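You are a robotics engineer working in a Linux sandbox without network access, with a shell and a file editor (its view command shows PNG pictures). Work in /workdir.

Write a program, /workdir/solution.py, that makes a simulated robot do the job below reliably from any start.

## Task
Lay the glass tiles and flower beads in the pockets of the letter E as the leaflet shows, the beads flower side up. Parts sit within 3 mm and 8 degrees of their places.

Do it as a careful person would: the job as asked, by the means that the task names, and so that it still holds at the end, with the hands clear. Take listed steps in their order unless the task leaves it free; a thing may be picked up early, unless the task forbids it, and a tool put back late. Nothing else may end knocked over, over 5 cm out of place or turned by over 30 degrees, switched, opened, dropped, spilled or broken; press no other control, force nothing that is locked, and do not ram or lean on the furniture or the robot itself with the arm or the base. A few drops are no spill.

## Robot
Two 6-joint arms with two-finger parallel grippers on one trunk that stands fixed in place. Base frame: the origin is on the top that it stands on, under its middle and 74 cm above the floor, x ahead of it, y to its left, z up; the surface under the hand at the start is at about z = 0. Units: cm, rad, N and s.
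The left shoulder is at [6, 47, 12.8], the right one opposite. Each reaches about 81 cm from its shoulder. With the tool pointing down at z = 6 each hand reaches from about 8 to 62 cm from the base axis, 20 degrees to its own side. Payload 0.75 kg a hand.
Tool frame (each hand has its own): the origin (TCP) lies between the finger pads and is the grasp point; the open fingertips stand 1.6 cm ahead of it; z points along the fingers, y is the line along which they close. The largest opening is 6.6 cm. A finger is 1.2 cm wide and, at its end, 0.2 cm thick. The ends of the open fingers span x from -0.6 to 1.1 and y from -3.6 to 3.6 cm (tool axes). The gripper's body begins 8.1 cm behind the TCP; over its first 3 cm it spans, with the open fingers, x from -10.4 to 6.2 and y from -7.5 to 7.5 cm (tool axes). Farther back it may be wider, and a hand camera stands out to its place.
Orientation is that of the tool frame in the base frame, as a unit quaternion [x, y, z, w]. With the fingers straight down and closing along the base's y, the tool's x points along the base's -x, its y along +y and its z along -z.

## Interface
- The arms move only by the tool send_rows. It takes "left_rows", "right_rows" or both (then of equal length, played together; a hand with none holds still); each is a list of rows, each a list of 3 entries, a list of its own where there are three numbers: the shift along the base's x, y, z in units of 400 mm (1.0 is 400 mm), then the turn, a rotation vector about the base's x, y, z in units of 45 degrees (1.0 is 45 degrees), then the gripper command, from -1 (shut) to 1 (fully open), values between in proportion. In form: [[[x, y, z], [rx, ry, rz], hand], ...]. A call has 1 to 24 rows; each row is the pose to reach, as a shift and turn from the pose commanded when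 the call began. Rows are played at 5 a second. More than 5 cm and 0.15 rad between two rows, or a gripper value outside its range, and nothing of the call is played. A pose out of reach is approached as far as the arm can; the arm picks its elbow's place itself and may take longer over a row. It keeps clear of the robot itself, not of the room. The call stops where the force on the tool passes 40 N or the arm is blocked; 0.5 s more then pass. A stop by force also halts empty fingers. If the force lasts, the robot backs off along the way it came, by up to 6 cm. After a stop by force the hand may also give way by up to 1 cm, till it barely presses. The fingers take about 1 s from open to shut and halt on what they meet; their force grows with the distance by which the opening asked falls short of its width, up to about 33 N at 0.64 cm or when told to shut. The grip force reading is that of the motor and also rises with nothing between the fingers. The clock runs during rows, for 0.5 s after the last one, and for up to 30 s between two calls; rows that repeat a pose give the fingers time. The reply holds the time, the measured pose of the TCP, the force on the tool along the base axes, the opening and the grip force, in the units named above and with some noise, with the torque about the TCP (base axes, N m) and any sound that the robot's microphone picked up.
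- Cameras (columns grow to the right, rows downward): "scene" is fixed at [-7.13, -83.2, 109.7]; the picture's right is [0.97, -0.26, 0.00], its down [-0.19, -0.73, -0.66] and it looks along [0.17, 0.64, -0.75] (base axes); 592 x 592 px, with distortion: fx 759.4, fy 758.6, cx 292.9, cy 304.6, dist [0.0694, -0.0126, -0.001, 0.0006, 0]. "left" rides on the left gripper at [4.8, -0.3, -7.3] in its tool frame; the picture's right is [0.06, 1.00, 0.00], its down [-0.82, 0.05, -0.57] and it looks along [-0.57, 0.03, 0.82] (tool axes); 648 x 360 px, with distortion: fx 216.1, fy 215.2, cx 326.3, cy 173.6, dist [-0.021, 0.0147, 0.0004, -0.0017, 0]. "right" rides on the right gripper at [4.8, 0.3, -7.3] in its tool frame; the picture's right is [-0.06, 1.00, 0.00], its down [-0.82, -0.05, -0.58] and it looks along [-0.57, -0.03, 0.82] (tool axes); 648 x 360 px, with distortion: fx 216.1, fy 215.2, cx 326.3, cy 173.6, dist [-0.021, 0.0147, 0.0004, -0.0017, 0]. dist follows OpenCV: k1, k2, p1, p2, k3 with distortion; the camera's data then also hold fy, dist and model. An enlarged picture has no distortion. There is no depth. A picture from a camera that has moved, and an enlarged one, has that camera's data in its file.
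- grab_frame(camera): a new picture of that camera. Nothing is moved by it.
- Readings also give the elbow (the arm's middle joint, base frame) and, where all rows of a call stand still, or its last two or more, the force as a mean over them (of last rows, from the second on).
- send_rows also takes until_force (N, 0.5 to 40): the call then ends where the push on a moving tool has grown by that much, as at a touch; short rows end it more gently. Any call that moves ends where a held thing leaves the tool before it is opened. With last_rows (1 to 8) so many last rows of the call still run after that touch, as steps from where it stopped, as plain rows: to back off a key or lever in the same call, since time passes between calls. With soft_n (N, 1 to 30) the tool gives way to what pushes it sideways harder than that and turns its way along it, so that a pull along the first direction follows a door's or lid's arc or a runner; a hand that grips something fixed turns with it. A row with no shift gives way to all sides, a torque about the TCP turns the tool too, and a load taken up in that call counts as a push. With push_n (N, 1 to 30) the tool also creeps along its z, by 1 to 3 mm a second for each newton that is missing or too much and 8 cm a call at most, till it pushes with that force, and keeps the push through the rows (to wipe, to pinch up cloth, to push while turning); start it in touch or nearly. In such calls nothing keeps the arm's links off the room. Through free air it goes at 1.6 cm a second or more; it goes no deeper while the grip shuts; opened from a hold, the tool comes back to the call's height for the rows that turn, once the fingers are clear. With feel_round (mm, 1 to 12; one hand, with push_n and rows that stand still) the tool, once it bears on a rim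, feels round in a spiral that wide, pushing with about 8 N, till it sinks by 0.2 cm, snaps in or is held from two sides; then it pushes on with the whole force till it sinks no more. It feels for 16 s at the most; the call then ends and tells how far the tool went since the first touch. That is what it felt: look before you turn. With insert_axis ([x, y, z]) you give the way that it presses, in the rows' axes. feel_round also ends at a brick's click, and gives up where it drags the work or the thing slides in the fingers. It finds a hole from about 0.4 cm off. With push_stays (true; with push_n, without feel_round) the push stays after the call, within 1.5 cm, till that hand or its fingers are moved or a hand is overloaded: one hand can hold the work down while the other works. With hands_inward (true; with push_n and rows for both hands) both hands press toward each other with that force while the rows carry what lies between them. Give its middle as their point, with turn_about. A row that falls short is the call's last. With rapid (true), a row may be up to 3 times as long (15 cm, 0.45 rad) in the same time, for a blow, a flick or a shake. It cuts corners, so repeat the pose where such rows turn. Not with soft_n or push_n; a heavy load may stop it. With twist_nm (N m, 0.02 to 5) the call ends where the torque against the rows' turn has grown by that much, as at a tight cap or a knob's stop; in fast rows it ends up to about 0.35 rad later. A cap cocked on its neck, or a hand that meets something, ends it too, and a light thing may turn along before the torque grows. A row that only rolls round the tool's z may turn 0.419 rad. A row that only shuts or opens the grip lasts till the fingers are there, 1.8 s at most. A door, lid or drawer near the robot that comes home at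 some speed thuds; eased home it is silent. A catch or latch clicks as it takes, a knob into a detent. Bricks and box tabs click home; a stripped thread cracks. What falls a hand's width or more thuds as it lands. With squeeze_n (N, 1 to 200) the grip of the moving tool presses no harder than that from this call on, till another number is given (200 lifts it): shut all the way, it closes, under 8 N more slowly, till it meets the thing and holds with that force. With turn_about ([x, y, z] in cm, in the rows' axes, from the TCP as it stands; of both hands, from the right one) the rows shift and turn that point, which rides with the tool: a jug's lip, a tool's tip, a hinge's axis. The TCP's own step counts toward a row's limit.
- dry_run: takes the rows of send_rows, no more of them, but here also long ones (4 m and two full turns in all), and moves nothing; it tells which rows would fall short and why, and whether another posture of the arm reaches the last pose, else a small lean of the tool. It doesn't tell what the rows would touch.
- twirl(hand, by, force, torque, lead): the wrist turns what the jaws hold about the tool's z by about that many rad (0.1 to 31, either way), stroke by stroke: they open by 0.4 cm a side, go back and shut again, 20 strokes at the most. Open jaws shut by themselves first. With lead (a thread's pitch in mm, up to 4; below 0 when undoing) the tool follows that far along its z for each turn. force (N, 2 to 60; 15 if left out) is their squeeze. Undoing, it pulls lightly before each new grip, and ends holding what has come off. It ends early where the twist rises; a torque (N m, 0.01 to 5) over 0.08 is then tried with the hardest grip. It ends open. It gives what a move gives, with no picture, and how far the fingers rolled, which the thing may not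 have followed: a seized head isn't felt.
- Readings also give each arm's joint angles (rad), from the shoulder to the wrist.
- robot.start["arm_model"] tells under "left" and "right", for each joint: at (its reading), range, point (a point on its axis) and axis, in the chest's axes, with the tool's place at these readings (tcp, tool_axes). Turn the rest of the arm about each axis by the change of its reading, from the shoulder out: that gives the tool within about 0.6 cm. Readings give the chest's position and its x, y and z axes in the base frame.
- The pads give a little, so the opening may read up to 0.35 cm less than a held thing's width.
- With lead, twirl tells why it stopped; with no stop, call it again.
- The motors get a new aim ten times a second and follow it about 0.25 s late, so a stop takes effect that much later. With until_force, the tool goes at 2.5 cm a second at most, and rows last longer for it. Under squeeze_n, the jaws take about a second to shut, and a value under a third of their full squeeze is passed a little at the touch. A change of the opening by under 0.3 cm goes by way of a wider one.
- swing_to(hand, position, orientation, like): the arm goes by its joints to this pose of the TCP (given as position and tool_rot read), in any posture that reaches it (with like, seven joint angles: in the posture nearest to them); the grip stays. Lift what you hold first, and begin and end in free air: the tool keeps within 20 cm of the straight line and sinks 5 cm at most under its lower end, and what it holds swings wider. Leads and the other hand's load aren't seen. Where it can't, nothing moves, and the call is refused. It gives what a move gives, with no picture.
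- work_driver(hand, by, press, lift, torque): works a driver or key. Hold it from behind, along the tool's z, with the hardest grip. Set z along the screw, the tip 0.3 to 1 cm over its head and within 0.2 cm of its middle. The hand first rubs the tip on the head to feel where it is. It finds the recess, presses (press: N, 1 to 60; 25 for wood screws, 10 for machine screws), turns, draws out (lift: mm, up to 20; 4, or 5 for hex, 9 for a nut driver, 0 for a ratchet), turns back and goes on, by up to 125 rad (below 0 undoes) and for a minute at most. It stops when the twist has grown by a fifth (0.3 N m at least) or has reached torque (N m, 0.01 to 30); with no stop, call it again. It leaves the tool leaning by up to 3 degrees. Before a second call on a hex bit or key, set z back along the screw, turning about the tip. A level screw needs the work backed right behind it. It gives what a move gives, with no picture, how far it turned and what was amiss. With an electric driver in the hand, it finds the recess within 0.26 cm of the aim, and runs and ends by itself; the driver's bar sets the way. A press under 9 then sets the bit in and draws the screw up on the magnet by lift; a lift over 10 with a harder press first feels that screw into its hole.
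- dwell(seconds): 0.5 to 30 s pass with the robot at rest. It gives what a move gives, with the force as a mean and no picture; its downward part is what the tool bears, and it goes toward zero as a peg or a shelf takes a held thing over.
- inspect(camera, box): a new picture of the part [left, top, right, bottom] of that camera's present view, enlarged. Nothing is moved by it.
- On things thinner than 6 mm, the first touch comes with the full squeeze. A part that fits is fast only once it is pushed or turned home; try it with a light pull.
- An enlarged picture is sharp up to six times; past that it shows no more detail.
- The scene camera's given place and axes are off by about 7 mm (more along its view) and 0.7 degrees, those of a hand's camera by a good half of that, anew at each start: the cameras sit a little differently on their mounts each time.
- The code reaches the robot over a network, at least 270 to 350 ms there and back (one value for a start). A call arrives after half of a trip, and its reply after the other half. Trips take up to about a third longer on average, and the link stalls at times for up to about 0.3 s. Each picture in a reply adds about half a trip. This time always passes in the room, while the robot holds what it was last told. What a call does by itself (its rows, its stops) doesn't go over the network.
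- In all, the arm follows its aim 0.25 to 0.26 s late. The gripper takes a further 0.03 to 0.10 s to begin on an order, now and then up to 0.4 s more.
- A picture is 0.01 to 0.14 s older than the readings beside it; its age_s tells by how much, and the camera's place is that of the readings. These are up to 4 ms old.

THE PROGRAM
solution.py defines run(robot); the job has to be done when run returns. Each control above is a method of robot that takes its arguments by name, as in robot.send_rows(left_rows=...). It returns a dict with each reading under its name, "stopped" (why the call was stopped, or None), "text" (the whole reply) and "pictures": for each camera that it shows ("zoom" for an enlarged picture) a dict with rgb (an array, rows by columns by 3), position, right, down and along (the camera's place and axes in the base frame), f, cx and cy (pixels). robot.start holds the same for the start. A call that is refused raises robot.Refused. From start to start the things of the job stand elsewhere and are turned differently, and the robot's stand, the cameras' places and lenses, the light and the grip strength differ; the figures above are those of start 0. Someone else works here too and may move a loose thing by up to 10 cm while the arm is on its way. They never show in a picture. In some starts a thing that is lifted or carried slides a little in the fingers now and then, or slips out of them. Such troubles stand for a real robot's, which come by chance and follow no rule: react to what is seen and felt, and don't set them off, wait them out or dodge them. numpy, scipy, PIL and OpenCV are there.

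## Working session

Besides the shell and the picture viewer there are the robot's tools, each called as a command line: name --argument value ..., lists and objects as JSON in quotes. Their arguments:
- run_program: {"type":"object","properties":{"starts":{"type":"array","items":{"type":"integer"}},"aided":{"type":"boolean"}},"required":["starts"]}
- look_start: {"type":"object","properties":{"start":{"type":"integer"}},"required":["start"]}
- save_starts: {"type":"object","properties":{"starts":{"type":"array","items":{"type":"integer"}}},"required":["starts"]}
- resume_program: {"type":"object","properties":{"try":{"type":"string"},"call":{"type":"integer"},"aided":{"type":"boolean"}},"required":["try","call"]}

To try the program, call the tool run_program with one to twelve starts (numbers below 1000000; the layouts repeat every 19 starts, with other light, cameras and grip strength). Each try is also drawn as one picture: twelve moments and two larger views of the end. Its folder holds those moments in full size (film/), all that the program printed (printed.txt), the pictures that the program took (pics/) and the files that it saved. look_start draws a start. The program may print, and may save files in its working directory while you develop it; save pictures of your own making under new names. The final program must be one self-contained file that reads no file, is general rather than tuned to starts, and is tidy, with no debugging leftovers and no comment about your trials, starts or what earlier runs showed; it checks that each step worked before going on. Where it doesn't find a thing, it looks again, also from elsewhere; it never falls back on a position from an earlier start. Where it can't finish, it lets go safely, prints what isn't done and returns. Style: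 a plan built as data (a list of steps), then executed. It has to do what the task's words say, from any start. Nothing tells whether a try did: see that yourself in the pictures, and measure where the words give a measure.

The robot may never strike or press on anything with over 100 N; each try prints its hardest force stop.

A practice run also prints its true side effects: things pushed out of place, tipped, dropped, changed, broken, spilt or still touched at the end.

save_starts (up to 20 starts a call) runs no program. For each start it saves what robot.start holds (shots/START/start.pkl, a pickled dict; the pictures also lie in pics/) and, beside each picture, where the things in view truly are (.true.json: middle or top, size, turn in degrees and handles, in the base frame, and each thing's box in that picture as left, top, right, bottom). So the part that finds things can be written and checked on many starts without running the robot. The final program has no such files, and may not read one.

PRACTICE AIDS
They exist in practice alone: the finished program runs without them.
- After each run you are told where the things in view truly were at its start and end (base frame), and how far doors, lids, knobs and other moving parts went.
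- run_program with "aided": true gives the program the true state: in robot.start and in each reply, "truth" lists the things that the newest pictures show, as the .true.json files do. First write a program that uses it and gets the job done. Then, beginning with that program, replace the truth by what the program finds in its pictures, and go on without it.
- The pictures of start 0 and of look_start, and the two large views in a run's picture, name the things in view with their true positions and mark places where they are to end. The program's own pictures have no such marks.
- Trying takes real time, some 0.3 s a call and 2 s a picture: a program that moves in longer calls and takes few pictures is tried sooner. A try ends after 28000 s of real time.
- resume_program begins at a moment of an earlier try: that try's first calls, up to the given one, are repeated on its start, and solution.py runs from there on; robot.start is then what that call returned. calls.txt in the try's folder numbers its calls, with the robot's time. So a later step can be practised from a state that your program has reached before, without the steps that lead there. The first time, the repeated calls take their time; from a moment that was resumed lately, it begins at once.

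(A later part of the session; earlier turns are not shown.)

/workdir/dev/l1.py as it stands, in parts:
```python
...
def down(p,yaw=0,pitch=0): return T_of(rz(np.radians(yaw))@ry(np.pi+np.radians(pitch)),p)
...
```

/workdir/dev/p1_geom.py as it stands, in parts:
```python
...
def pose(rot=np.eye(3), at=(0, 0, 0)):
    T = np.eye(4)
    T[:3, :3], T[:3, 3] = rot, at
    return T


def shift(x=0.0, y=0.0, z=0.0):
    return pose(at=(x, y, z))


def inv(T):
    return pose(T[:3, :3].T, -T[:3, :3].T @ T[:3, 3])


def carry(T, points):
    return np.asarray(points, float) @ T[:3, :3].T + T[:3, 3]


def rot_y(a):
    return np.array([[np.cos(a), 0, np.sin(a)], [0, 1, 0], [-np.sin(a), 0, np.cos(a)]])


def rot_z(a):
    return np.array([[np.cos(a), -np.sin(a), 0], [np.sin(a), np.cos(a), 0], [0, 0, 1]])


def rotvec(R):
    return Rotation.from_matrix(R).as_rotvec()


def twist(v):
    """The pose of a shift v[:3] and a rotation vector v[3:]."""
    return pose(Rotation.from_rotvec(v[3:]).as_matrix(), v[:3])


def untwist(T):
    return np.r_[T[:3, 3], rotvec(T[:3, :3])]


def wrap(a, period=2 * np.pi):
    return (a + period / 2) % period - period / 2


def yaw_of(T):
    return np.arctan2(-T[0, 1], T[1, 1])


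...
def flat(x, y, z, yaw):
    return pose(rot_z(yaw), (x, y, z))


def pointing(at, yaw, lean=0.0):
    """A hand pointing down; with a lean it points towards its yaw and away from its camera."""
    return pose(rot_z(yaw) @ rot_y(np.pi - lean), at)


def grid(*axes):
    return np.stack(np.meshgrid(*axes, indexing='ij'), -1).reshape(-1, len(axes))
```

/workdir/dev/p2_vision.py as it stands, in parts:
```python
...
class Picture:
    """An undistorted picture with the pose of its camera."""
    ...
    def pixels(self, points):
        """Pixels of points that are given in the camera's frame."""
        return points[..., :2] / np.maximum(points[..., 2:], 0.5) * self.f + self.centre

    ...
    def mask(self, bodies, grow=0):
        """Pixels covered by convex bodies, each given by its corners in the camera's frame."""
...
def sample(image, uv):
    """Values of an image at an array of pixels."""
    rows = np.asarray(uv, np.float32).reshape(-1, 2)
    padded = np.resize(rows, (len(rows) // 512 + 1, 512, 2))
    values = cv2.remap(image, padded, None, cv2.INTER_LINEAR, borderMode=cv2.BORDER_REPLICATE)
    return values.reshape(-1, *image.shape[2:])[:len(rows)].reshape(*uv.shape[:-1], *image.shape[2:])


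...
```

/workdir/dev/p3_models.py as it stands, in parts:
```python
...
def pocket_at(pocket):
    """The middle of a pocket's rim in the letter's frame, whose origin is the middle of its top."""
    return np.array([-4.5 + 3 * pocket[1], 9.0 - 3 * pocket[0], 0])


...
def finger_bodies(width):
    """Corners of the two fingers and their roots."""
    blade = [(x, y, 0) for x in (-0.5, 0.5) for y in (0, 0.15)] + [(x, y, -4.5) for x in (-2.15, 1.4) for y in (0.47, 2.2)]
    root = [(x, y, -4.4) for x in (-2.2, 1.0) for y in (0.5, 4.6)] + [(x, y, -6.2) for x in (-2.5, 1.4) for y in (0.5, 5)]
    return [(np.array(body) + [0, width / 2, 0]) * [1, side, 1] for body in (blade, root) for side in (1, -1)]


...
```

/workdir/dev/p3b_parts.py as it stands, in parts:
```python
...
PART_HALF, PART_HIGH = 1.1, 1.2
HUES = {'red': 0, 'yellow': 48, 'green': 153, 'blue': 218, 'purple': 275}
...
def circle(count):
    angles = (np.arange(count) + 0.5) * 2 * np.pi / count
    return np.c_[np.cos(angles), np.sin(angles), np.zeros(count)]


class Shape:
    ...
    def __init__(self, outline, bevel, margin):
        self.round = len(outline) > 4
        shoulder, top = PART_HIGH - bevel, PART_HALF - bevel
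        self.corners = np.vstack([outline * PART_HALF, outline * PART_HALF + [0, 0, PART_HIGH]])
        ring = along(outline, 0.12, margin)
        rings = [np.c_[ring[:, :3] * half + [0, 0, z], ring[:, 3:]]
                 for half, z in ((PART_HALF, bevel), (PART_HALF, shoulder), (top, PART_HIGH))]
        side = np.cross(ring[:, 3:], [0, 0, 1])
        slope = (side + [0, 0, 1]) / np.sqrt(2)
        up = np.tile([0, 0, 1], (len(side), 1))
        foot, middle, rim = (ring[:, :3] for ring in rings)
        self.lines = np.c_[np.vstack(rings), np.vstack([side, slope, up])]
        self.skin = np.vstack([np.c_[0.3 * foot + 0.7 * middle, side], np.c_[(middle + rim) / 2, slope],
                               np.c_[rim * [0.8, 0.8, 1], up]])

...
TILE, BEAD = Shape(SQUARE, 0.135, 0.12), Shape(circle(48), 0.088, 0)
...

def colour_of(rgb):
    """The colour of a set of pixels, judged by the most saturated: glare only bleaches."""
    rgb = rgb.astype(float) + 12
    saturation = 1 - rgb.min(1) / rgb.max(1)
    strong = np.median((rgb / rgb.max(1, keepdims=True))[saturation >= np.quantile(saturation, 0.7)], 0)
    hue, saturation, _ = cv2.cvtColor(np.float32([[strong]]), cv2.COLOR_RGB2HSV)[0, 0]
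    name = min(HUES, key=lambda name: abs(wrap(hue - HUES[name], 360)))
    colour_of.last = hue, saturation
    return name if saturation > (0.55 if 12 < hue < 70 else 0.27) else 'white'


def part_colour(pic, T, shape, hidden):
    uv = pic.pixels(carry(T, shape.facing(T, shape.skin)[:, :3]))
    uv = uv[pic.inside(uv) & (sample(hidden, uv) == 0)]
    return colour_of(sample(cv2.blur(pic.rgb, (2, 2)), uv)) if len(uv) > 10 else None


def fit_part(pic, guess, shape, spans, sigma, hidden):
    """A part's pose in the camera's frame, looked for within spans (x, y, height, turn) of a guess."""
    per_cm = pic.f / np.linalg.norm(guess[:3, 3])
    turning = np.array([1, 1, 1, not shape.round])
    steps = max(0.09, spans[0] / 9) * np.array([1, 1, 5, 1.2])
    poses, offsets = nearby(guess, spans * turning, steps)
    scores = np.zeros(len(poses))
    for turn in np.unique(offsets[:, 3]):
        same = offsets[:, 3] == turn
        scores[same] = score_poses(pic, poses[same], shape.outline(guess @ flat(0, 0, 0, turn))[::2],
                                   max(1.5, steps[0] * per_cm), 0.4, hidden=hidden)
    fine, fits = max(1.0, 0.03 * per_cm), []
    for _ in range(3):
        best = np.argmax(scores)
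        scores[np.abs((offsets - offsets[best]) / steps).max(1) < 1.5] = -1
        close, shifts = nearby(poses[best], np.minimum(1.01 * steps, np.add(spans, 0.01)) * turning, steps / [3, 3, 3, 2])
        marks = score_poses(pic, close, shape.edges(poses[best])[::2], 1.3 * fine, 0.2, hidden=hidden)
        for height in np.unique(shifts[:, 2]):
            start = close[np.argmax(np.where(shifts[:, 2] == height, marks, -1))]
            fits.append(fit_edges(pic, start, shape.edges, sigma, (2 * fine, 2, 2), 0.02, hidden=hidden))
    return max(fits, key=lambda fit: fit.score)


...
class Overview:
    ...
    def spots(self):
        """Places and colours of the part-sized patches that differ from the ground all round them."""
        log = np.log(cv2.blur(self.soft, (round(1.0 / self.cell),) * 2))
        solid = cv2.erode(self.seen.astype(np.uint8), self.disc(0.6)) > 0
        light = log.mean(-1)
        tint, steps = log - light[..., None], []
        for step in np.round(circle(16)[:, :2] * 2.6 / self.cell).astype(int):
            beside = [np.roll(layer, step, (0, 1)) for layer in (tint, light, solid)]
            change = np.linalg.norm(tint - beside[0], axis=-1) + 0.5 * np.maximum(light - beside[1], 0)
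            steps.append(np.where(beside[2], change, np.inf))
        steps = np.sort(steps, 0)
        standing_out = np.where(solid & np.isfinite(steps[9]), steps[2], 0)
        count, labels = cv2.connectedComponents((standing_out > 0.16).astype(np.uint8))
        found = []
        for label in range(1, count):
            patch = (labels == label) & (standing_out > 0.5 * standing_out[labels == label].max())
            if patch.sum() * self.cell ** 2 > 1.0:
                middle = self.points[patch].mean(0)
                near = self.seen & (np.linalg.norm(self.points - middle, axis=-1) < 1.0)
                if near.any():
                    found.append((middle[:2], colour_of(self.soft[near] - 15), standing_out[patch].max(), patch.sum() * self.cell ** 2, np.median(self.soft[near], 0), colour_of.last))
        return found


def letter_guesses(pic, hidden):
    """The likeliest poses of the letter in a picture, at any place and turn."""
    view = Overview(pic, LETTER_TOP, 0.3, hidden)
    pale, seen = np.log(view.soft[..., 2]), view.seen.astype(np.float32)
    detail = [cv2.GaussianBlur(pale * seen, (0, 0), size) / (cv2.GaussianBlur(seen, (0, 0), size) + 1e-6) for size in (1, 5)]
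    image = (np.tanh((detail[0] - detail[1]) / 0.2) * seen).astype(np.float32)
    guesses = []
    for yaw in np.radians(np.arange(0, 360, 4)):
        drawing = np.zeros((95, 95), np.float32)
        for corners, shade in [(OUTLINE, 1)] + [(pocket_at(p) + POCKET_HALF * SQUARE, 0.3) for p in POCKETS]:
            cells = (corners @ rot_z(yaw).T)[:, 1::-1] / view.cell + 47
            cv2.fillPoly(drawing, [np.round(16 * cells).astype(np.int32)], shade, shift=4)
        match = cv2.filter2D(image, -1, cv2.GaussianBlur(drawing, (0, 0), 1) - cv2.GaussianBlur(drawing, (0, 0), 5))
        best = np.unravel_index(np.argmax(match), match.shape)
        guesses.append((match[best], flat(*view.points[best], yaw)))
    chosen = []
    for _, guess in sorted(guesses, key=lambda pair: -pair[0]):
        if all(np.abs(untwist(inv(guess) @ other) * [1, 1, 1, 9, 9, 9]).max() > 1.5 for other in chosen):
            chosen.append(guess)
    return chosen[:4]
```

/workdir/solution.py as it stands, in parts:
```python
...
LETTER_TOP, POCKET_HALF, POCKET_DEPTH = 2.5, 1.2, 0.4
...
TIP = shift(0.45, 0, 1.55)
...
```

View /workdir/pics/v.png

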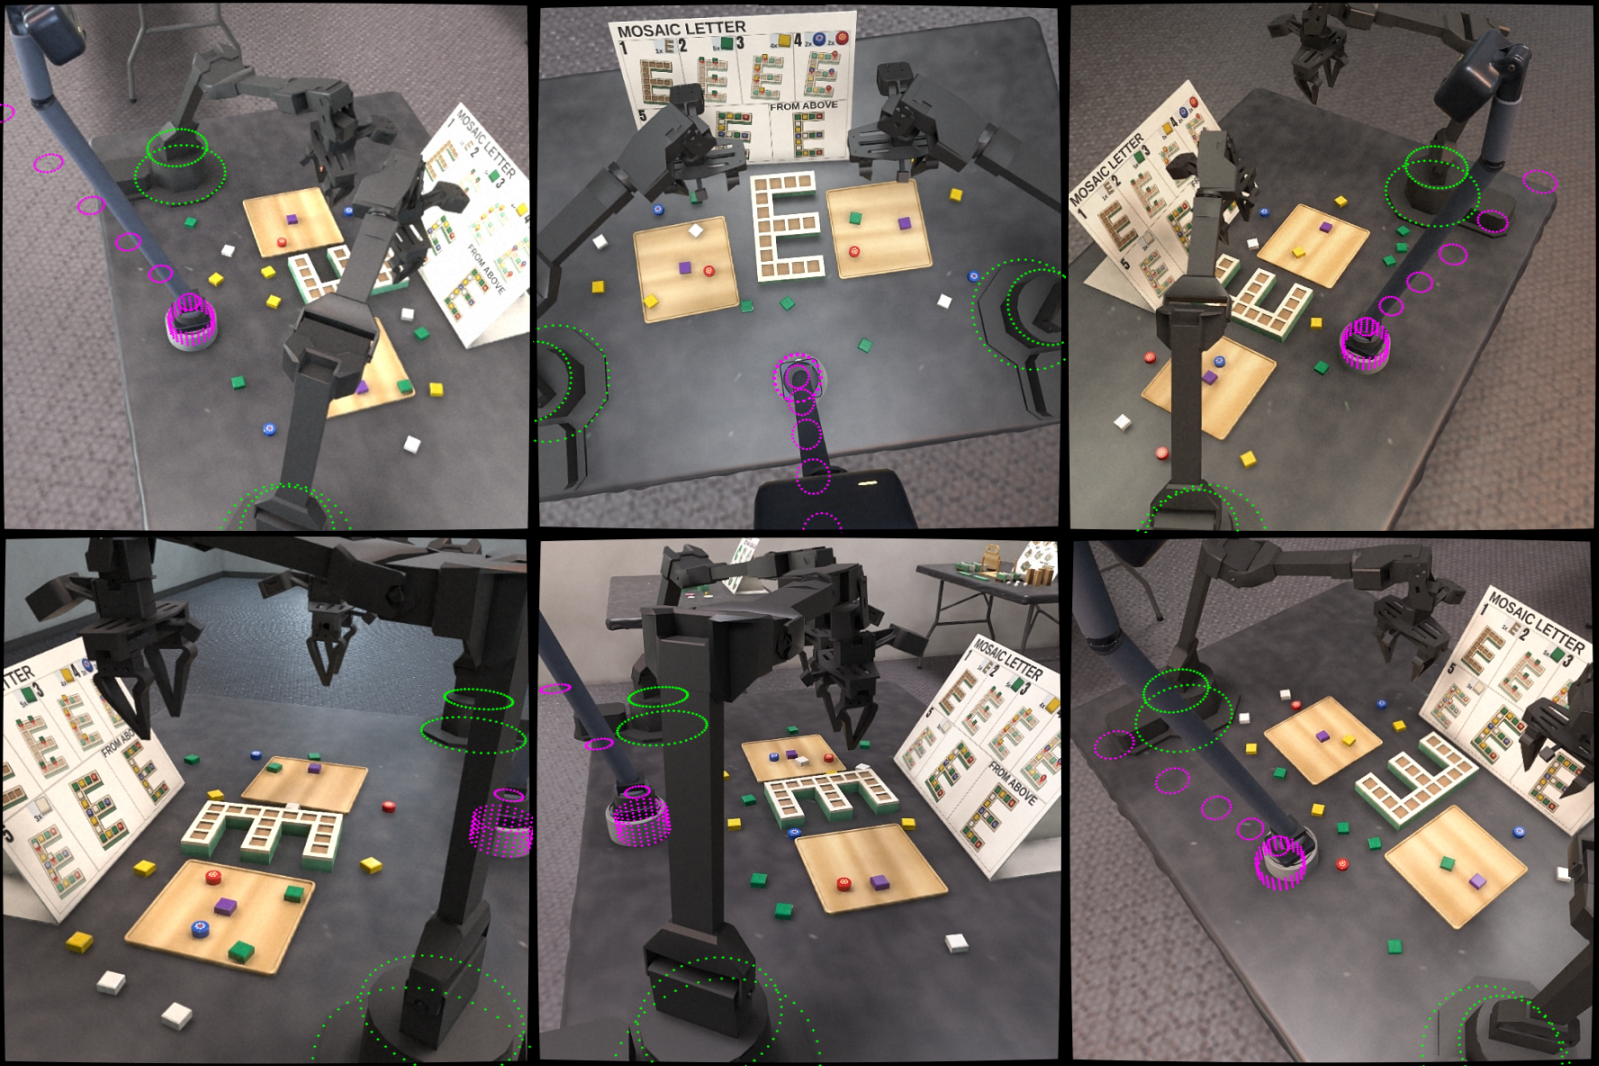

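```bash
cd /workdir; python3 - <<'EOF'
s=open('dev/p3b_parts.py').read()
a=s.index("def colour_of"); b=s.index("def part_colour")
s=s[:a]+'''def colour_of(rgb):
    """The colour of a set of pixels, judged by the most saturated: glare only bleaches. Wood gives None."""
    rgb = rgb.astype(float) + 12
    saturation = 1 - rgb.min(1) / rgb.max(1)
    strong = np.median((rgb / rgb.max(1, keepdims=True))[saturation >= np.quantile(saturation, 0.7)], 0)
    hue, saturation, _ = cv2.cvtColor(np.float32([[strong]]), cv2.COLOR_RGB2HSV)[0, 0]
    colour_of.last = hue, saturation  # DEV
    if saturation < (0.38 if 12 < hue < 70 else 0.2):
        return 'white'
    if 14 < hue < 41 and saturation < 0.68:
        return None
    return min(HUES, key=lambda name: abs(wrap(hue - HUES[name], 360)))


'''+s[b:]
s=s.replace('''        self.round = len(outline) > 4
''','''        self.round = len(outline) > 4
        self.period = np.pi / 4 if self.round else np.pi / 2
''')
s=s.replace('''def fit_part(pic, guess, shape, spans, sigma, hidden):
    """A part's pose in the camera's frame, looked for within spans (x, y, height, turn) of a guess."""
    per_cm = pic.f / np.linalg.norm(guess[:3, 3])
    turning = np.array([1, 1, 1, not shape.round])
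''','''def petals(pic, T):
    """A complex number: how plainly eight petals show on a bead's top, and eight times their turn."""
    ring = circle(64)
    light = sample(pic.log, pic.pixels(carry(T, 0.48 * ring + [0, 0, PART_HIGH]))).mean(1)
    return np.mean(light * (ring[:, 0] + 1j * ring[:, 1]) ** 8)


def fit_part(pic, guess, shape, spans, sigma, hidden):
    """A part's pose in the camera's frame, looked for within spans (x, y, height, turn) of a guess."""
    per_cm = pic.f / np.linalg.norm(guess[:3, 3])
    turning = np.array([1, 1, 1, not shape.round])
    sigma = np.r_[sigma[:5], 1e-4 if shape.round else sigma[5]]
''')
a=s.index("        count, labels = cv2"); b=s.index("def letter_guesses")
s=s[:a]+'''        count, labels = cv2.connectedComponents((standing_out > 0.16).astype(np.uint8))
        found = []
        for label in range(1, count):
            strength = standing_out[labels == label].max()
            patch = (labels == label) & (standing_out > 0.5 * strength)
            middle, area = self.points[patch].mean(0), patch.sum() * self.cell ** 2
            near = self.soft[self.seen & (np.linalg.norm(self.points - middle, axis=-1) < 1.1)] - 15
            colour = colour_of(near) if area > 1.2 and len(near) else None
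            if colour and (colour != 'white' or (strength > 0.2 and 2.2 < area < 8 and np.median(near) > 90)):
                found.append((middle[:2], colour))
        return found

    def plain(self, xy):
        """Whether the ground round a place is in view and all of one kind."""
        near = np.linalg.norm(self.points[..., :2] - xy, axis=-1) < 3.0
        log = np.log(cv2.blur(self.soft, (3, 3))[near])
        return bool(self.seen[near].all() and np.ptp(log - log.mean(1, keepdims=True), axis=0).max() < 0.12)


'''+s[b:]
open('dev/p3b_parts.py','w').write(s)
EOF
cat > dev/p4_arm.py <<'EOF'


# ------------------------------------------------------------------ the arms

UPPER_ARM, FOREARM, HAND, ELBOW_BEND = 30.59, 30.0, 19.97, 0.196
JOINT_LOW = np.array([-2.9, -1.7, ELBOW_BEND + 0.3, -2.9, 0.3, -2.9])
JOINT_HIGH = np.array([2.9, 1.19, 3.05, 2.9, 2.15, 2.9])
USUAL_ERRORS = np.array([0.008, 0.008, 0.008, 0.025, 0.025, 0.07, 0.1, 0.1, 0.1, 0.006, 0.006, 0.006])
WIDEST, SHUT = 6.6, 0.0
WIDE_BOX, CLOSE_BOX = [114, 0, 534, 233], [204, 60, 444, 193]


class Trouble(Exception):
    """Something did not go as planned, and the step has to be taken afresh."""


def between(a, b, longest):
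    """Evenly spaced poses after a, up to b."""
    move, turn = b[:3, 3] - a[:3, 3], rotvec(b[:3, :3] @ a[:3, :3].T)
    count = int(max(np.linalg.norm(move) / longest, np.linalg.norm(turn) / 0.148)) + 1
    return [pose(Rotation.from_rotvec(turn * s).as_matrix() @ a[:3, :3], a[:3, 3] + move * s)
            for s in np.arange(1, count + 1) / count]


class Arm:
    """One arm. Poses are those of the tip frame, corrected by the arm's calibration."""

    def __init__(self, robot, side):
        self.robot, self.side, self.sign = robot, side, 1 if side == 'right' else -1
        self.reading = robot.start
        model, chest = robot.start['arm_model'][side], np.array(robot.start['chest position'])
        self.shoulder = chest + model['point'][1]
        tool = pose(Rotation.from_matrix(np.transpose(model['tool_axes'])).as_matrix(), chest + model['tcp'])
        self.tool_in_camera = inv(Picture(robot.start['pictures'][side]).pose) @ tool
        self.tip_in_camera = self.tool_in_camera @ TIP
        self.errors = np.zeros(12)
        self.slack = np.zeros(6)
        self.aimed_axes = tool[:3, :3]
        self.opening = WIDEST

    # kinematics

    def forward(self, q):
        waist, upper, fore = rot_z(self.sign * q[0]), q[1] + ELBOW_BEND, q[1] + q[2]
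        R = waist @ rot_y(fore) @ rot_z(self.sign * q[3]) @ rot_y(q[4]) @ rot_z(self.sign * q[5])
        wrist = UPPER_ARM * rot_y(upper)[:, 2] + FOREARM * rot_y(fore)[:, 2]
        return pose(R, self.shoulder + waist @ wrist + HAND * R[:, 2])

    def joints(self, tool):
        x, y, z = wrist = tool[:3, 3] - HAND * tool[:3, 2] - self.shoulder
        waist = np.arctan2(y, x)
        elbow = np.arccos(np.clip((wrist @ wrist - UPPER_ARM ** 2 - FOREARM ** 2) / (2 * UPPER_ARM * FOREARM), -1, 1))
        upper = np.arctan2(np.hypot(x, y), z) - np.arctan2(FOREARM * np.sin(elbow), UPPER_ARM + FOREARM * np.cos(elbow))
        M = (rot_z(waist) @ rot_y(upper + elbow)).T @ tool[:3, :3]
        return np.array([self.sign * waist, upper - ELBOW_BEND, elbow + ELBOW_BEND, self.sign * np.arctan2(M[1, 2], M[0, 2]),
                         np.arccos(np.clip(M[2, 2], -1, 1)), self.sign * np.arctan2(M[2, 1], -M[2, 0])])

    def tip_from(self, tool, errors=None):
        """Where the fingertips truly are when the tool is read at this pose."""
        errors = self.errors if errors is None else errors
        q = self.joints(tool)
        return self.forward(q + errors[:6]) @ inv(self.forward(q)) @ tool @ TIP @ twist(errors[6:])

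    def tool_for(self, tip):
        tool = tip @ inv(TIP)
        for _ in range(3):
            tool = tip @ inv(self.tip_from(tool)) @ tool
        return tool

    def strain(self, tip):
        """How awkward a pose is: it grows as the arm stretches and the wrist rolls. Out of reach it is infinite."""
        q = self.joints(tip @ inv(TIP)) - self.errors[:6]
        if np.any((q < JOINT_LOW) | (q > JOINT_HIGH)):
            return np.inf
        return 4 * max(0, JOINT_LOW[2] + 0.35 - q[2]) + 0.15 * q[5] ** 2 + 0.3 * q[3] ** 2

    def polar(self, tip):
        """A pose as distance and bearing from the shoulder, height, turn from that bearing, and lean."""
        x, y = (tip[:3, 3] - self.shoulder)[:2]
        axis = rot_z(-yaw_of(tip)) @ tip[:3, 2]
        bearing = np.arctan2(y, x)
        return np.array([np.hypot(x, y), bearing, tip[2, 3], wrap(yaw_of(tip) - bearing), np.arctan2(axis[0], -axis[2])])

    def from_polar(self, out, bearing, z, turn, lean):
        return pointing([*self.shoulder[:2] + out * rot_z(bearing)[:2, 0], z], bearing + turn, lean)

    # readings

    def tool(self):
        return pose(Rotation.from_quat(self.reading[self.side + '_tool_rot']).as_matrix(),
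                    self.reading[self.side + '_position'])

    def tip(self):
        return self.tip_from(self.tool())

    def width(self):
        return self.reading[self.side + '_grip_width']

    def holding(self):
        return self.opening == SHUT and self.width() > 0.8

    def look(self, box):
        """An enlarged picture from the hand's camera."""
        pic = Picture(self.robot.inspect(camera=self.side, box=box)['pictures']['zoom'])
        pic.tool, pic.width = pic.pose @ self.tool_in_camera, self.width()
        return self.locate(pic)

    def locate(self, pic):
        """Give a picture of this hand's camera its calibrated pose."""
        pic.tip = self.tip_from(pic.tool)
        pic.pose = pic.tip @ inv(self.tip_in_camera)
        pic.fingers = [carry(self.tip_in_camera, body) for body in finger_bodies(pic.width)]
        return pic

    def calibrate(self, views):
        """Fit the joints' errors to pairs of a tool reading and the letter's pose in the camera's frame."""
        def misses(x):
            letter = flat(x[12], x[13], LETTER_TOP, x[14])
            offs = [untwist(inv(letter) @ self.tip_from(tool, x[:12]) @ inv(self.tip_in_camera) @ seen) for tool, seen in views]
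            return np.r_[(offs / np.array([0.08, 0.08, 0.05, 0.003, 0.003, 0.008])).ravel(), x[:12] / USUAL_ERRORS]
        first = self.tip_from(views[0][0]) @ inv(self.tip_in_camera) @ views[0][1]
        best = least_squares(misses, np.r_[self.errors, first[:2, 3], yaw_of(first)], x_scale=np.r_[USUAL_ERRORS, 1, 1, 0.1])
        log('calibrate', self.side, len(views), best.x[:6] * 1000, best.x[6:], np.abs(best.fun).max())  # DEV
        if np.abs(best.fun).max() > 6:
            return False
        self.errors = best.x[:12]
        return True

    # motion

    def dead_band(self, tool):
        """How far each joint trails its aim because of friction."""
        out = np.linalg.norm((tool[:3, 3] - self.shoulder)[:2])
        return np.array([2.2, 0.3 * out, 7.0, 2.5, 3.0, 2.0]) / 1000

    def aim(self):
        return pose(self.aimed_axes, self.forward(self.joints(self.tool()) + self.slack)[:3, 3])

    def rows(self, aims):
        base, grip = self.aim(), 2 * self.opening / WIDEST - 1
        return {self.side + '_rows': [[((T[:3, 3] - base[:3, 3]) / 40).tolist(),
                                       (rotvec(T[:3, :3] @ base[:3, :3].T) / (np.pi / 4)).tolist(), grip] for T in aims]}

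    def can_follow(self, tips):
        """Whether the robot can pass these poses without meeting itself."""
        picks = np.unique(np.linspace(0, len(tips) - 1, 24).round().astype(int))
        try:
            reply = self.robot.dry_run(**self.rows([self.tool_for(tips[k]) for k in picks]))
        except self.robot.Refused:
            return False
        if 'every row is in reach' not in reply['text']: log('dry', reply['text'][:300])  # DEV
        return 'every row is in reach' in reply['text']

    def send(self, aims, touching=False):
        """Play tool poses, and keep track of where in its dead band each joint stands."""
        before, last, slack = self.joints(self.tool()), self.aim(), self.slack
        first = self.joints(last)
        self.reading = self.robot.send_rows(**self.rows(aims))
        band = self.dead_band(self.tool()) + 0.03 * touching
        if np.abs(self.joints(aims[-1]) - first).max() < 0.15:
            slack = np.clip(slack + self.joints(aims[-1]) - first - (self.joints(self.tool()) - before), -band, band)
        else:
            for a, b in zip([last] + aims, aims):
                slack = np.clip(slack + self.joints(b) - self.joints(a), -band, band)
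        self.slack, self.aimed_axes = slack, aims[-1][:3, :3]
        short = np.abs(untwist(inv(aims[-1]) @ self.tool()) / [3, 3, 3, 0.09, 0.09, 0.09]).max() > 1
        if short or self.reading['stopped']:
            log('SHORT', untwist(inv(aims[-1]) @ self.tool()), self.reading['text'])  # DEV
            self.aimed_axes, self.slack = self.tool()[:3, :3], np.zeros(6)
            raise Trouble(self.reading['stopped'] or 'the hand did not get where it was sent')

    def step(self, tip, turn=False, touching=False):
        """A short straight move; without turn the hand keeps the axes that it was last told."""
        start, goal = self.aim(), self.tool_for(tip)
        now = self.joints(self.tool())
        axes = goal[:3, :3] @ self.tool()[:3, :3].T @ start[:3, :3] if turn else start[:3, :3]
        band, aim, wanted = self.dead_band(goal), pose(axes, goal[:3, 3]), (goal @ TIP)[:3, 3]
        bias = now + self.slack - self.joints(start)
        miss = (self.forward(now) @ TIP)[:3, 3] - (self.tool() @ TIP)[:3, 3]
        for _ in range(40):
            asked = self.joints(aim) + bias
            aim[:3, 3] += 0.8 * (wanted + miss - (self.forward(np.clip(now, asked - band, asked + band)) @ TIP)[:3, 3])
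        aims = between(start, aim, 1.5)[:23]
        self.send(aims + aims[-1:], touching)
        log('   step', (tip[:3, 3] - self.tip()[:3, 3]) * 10, 'turn' * turn, 'touch' * touching)  # DEV

    def settle(self, tip, across, up, tries):
        """Step until the fingertips are this near to their place."""
        for _ in range(tries):
            self.step(tip)
            miss = tip[:3, 3] - self.tip()[:3, 3]
            if np.linalg.norm(miss[:2]) < across and abs(miss[2]) < up:
                break

    def follow(self, tips):
        """Move along a chain of tip poses."""
        aims = [self.tool_for(tip) for tip in tips + tips[-1:]]
        while aims:
            rows = [self.aim()]
            while aims and len(rows) < 22:
                rows += between(rows[-1], aims.pop(0), 4.9)
            self.send(rows[1:25])

    def grip(self, opening):
        self.opening = opening
        self.send([self.aim()] * 2, touching=True)
EOF
cat > dev/p5_table.py <<'EOF'


# ------------------------------------------------------------------ what stands on the table

GRIP_HEIGHT, CRUISE = 0.45, 5.8
ROBOT_BODY = [((0, 0, -9), (0, 0, 1), 4.6), ((0, 0, 5), (-12, 0, 56), 2.6),
              ((6, 47, 0), (6, 47, 13), 7.0), ((6, -47, 0), (6, -47, 13), 7.0)]


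class Part:
    """A loose part. Until it is measured from close by, its turn is unknown and its colour a guess."""

    def __init__(self, colour, at, measured=False):
        self.colour, self.pose, self.measured, self.failures = colour, at, measured, 0

    def distance(self, xy):
        return np.linalg.norm(self.pose[:2, 3] - xy[:2])


@lru_cache
def hand_points(opening):
    """Points on the fingers and the gripper's body in the tip frame, and the room that each wants."""
    fingers = [(x, side * (opening / 2 + y), -back) for back in (0, 0.4, 0.9, 1.5, 2.2, 3, 4.5, 7) for side in (1, -1)
               for x in (-0.5 - 0.37 * back, 0, 0.5 + 0.2 * back) for y in (0.1 * back, 0.15 + 0.455 * back)]
    body = grid(np.linspace(-10.85, 5.75, 7), np.linspace(-7.5, 7.5, 5), [-9.65])
    points = np.vstack([fingers, body, body[::2] - [0, 0, 4], body[::2] * [0.7, 0.7, 2.3]])
    return points, np.minimum(0.3 - 0.12 * points[:, 2], 1.5)


def grip_pose(place, yaw, lean):
    """Where the fingertips go to hold a part whose underside is at this place."""
    centre = carry(place, [0, 0, PART_HIGH / 2])
    return pointing(centre + [0, 0, GRIP_HEIGHT - PART_HIGH / 2 + 0.4 * abs(np.sin(lean))], yaw, lean)


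class Table:
    """What is known of the letter, the leaflet and the parts."""

    def __init__(self):
        self.letter = self.leaflet = None
        self.loose, self.filled = [], []

    def seat(self, pocket):
        """The pose of a part that sits in a pocket."""
        return self.letter @ shift(*pocket_at(pocket) - [0, 0, POCKET_DEPTH])

    def covered(self, pic, letter=True):
        """The pixels in which no loose part is looked for."""
        camera = inv(pic.pose)
        bodies = [carry(camera @ self.leaflet, LEAFLET + 0.7 * np.sign(LEAFLET - [5, 0, 0]))]
        bodies += [carry(camera, circle(12) * 5.0 + [0, 0, z]) for z in (0, 3, 6)]
        if letter:
            bodies += [carry(camera @ self.letter, bar + 0.3 * np.sign(bar - bar.mean(0))) for bar in LETTER_BARS]
            bodies += [carry(camera @ self.seat(pocket), 1.2 * TILE.corners) for pocket in self.filled]
        return pic.mask(bodies + pic.fingers, 3)

    def obstacles(self, but=None, letter=True):
        """A function that tells how badly a hand lacks room: 0 not at all, 1 when it touches something."""
        boxes = [(self.letter @ shift(*bar.mean(0)), np.ptp(bar, axis=0) / 2) for bar in LETTER_BARS if letter]
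        boxes += [(self.seat(pocket), (PART_HALF, PART_HALF, PART_HIGH)) for pocket in self.filled]
        boxes += [(part.pose, (PART_HALF, PART_HALF, PART_HIGH) if part.measured else (1.3, 1.3, 1.4))
                  for part in self.loose if part is not but]
        boxes.append((np.eye(4), (200, 200, 0)))
        frames, halves = np.array([inv(T) for T, _ in boxes]), np.array([half for _, half in boxes])
        slope = np.array([-LEAFLET_HIGH, LEAFLET_RUN]) / np.hypot(LEAFLET_HIGH, LEAFLET_RUN)
        leaflet = inv(self.leaflet)

        def lack(tip, opening):
            points, wanted = hand_points(opening)
            points = carry(tip, points)
            beyond = np.abs(points @ frames[:, :3, :3].transpose(0, 2, 1) + frames[:, None, :3, 3]) - halves[:, None]
            gaps = [(np.linalg.norm(np.maximum(beyond, 0), axis=-1) + np.minimum(beyond.max(-1), 0)).min(0)]
            x, y, z = carry(leaflet, points).T
            gaps.append(np.max([slope @ [x, z], np.abs(y) - LEAFLET_HALF, x - LEAFLET_DEEP, z - LEAFLET_HIGH], 0) - 0.5)
            for a, b, radius in ROBOT_BODY:
                axis = np.subtract(b, a)
                foot = a + np.clip((points - a) @ axis / (axis @ axis), 0, 1)[:, None] * axis
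                gaps.append(np.maximum(np.linalg.norm(points - foot, axis=1) - radius, -0.5 * wanted))
            return max(0, np.max(1 - np.min(gaps, 0) / wanted))
        return lack


# ------------------------------------------------------------------ choosing poses and routes

LEANS = {np.radians(degrees): cost for degrees, cost in
         ((0, 0), (12, 0.6), (-12, 0.7), (22, 1.5), (-22, 1.6), (32, 3.0), (-32, 3.0))}
RELAY_COST, NO_WAY = 6.0, 1000.0
Hold = namedtuple('Hold', 'cost arm tip lean opening')


def pose_cost(arm, tip, opening, lack):
    strain = max(arm.strain(tip), arm.strain(shift(z=max(CRUISE - tip[2, 3], 0)) @ tip))
    if np.isinf(strain):
        return np.inf
    tight = lack(tip, opening)
    return strain + 4 * tight ** 2 if tight < 1.7 else np.inf


def holds(arms, place, period, lack):
    """Every way to have the fingers round a part at this place, the easiest first."""
    found = []
    for arm, lean, turn in product(arms, LEANS, np.arange(0, 2 * np.pi - 0.01, period)):
        tip = grip_pose(place, yaw_of(place) + turn, lean)
        cost, opening = pose_cost(arm, tip, 3.7, lack), 3.7
        if cost > 1.2 and np.isfinite(arm.strain(tip)):
            cost, opening = min((cost, opening), (pose_cost(arm, tip, 2.9, lack) + 0.6, 2.9))
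        if np.isfinite(cost):
            found.append(Hold(cost + LEANS[lean] / 2, arm, tip, lean, opening))
    return sorted(found, key=lambda hold: hold.cost)


def pairs(picks, drops):
    """The picks and drops that suit each other, with their cost, the easiest first."""
    return sorted(((pick.cost + drop.cost, pick, drop) for pick, drop in product(picks, drops)
                   if pick.arm is drop.arm and pick.lean == drop.lean), key=lambda pair: pair[0])


def routes(arm, goal, lack):
    """Chains of poses to a goal: up, round the shoulder and down. The roomiest comes first."""
    start, end = arm.polar(arm.tip()), arm.polar(goal)
    near = np.linalg.norm((arm.tip() - goal)[:2, 3]) < 12
    found = []
    for lift, (inner, outer) in product((0, 7, 15), ((0, 99), (22, 99), (22, 40), (26, 26))):
        raised = [np.r_[p[:2], max(p[2], CRUISE + lift), p[3:]] for p in (start, end)]
        drawn = [np.r_[np.clip(p[0], inner, outer), p[1:]] for p in raised]
        corners, chain, aloft = [start, raised[0], drawn[0], drawn[1], raised[1], end], [], []
        for leg, (a, b) in enumerate(zip(corners, corners[1:])):
            d = b - a
            size = max(np.linalg.norm([d[0], d[1] * max(a[0], b[0]), d[2]]) / 4.4, np.hypot(d[1] + d[3], d[4]) / 0.14)
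            if size > 0.05:
                poses = [arm.from_polar(*a + d * s) for s in np.linspace(0, 1, int(size) + 2)[1:]]
                chain += poses + poses[-1:]
                aloft += poses if 0 < leg < 4 else []
        if all(np.isfinite(arm.strain(tip)) for tip in aloft):
            tight = max([lack(shift(z=-0.7) @ tip, max(arm.opening, 2.2)) for tip in aloft[:-1]], default=0)
            found.append((5 * tight + 0.02 * len(chain), chain[:-1] or [goal]))
            if tight == 0 and (near or len(found) > 3):
                break
    return [chain for cost, chain in sorted(found, key=lambda route: route[0]) if cost < 10]


def viewpoints(arm, target, height, turn, lack):
    """Poses from which the hand's camera sees a point, the easiest first."""
    x, y = (target - arm.shoulder)[:2]
    found = []
    for lean, more, lift in product(np.radians([0, 15, -15, 30, -30]), (0, 0.5, -0.5, 1.2, -1.2, 2, -2), (0, 5)):
        hand = pointing([0, 0, height + lift], np.arctan2(y, x) + turn + more, lean)
        camera, sight = (hand @ inv(arm.tip_in_camera))[:3, 3], hand[:3, :3] @ [-0.2, 0, 1]
        tip = shift(*(target - camera - sight * (target[2] - camera[2]) / sight[2])) @ hand
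        cost = pose_cost(arm, tip, WIDEST, lack) + 2 * abs(lean) + abs(more) + 0.15 * lift
        found.append((cost + 0.3 * max(0, 20 - arm.polar(tip)[0]), tip))
    return [view for view in sorted(found, key=lambda view: view[0]) if np.isfinite(view[0])]
EOF
```

```text
(no output)
```

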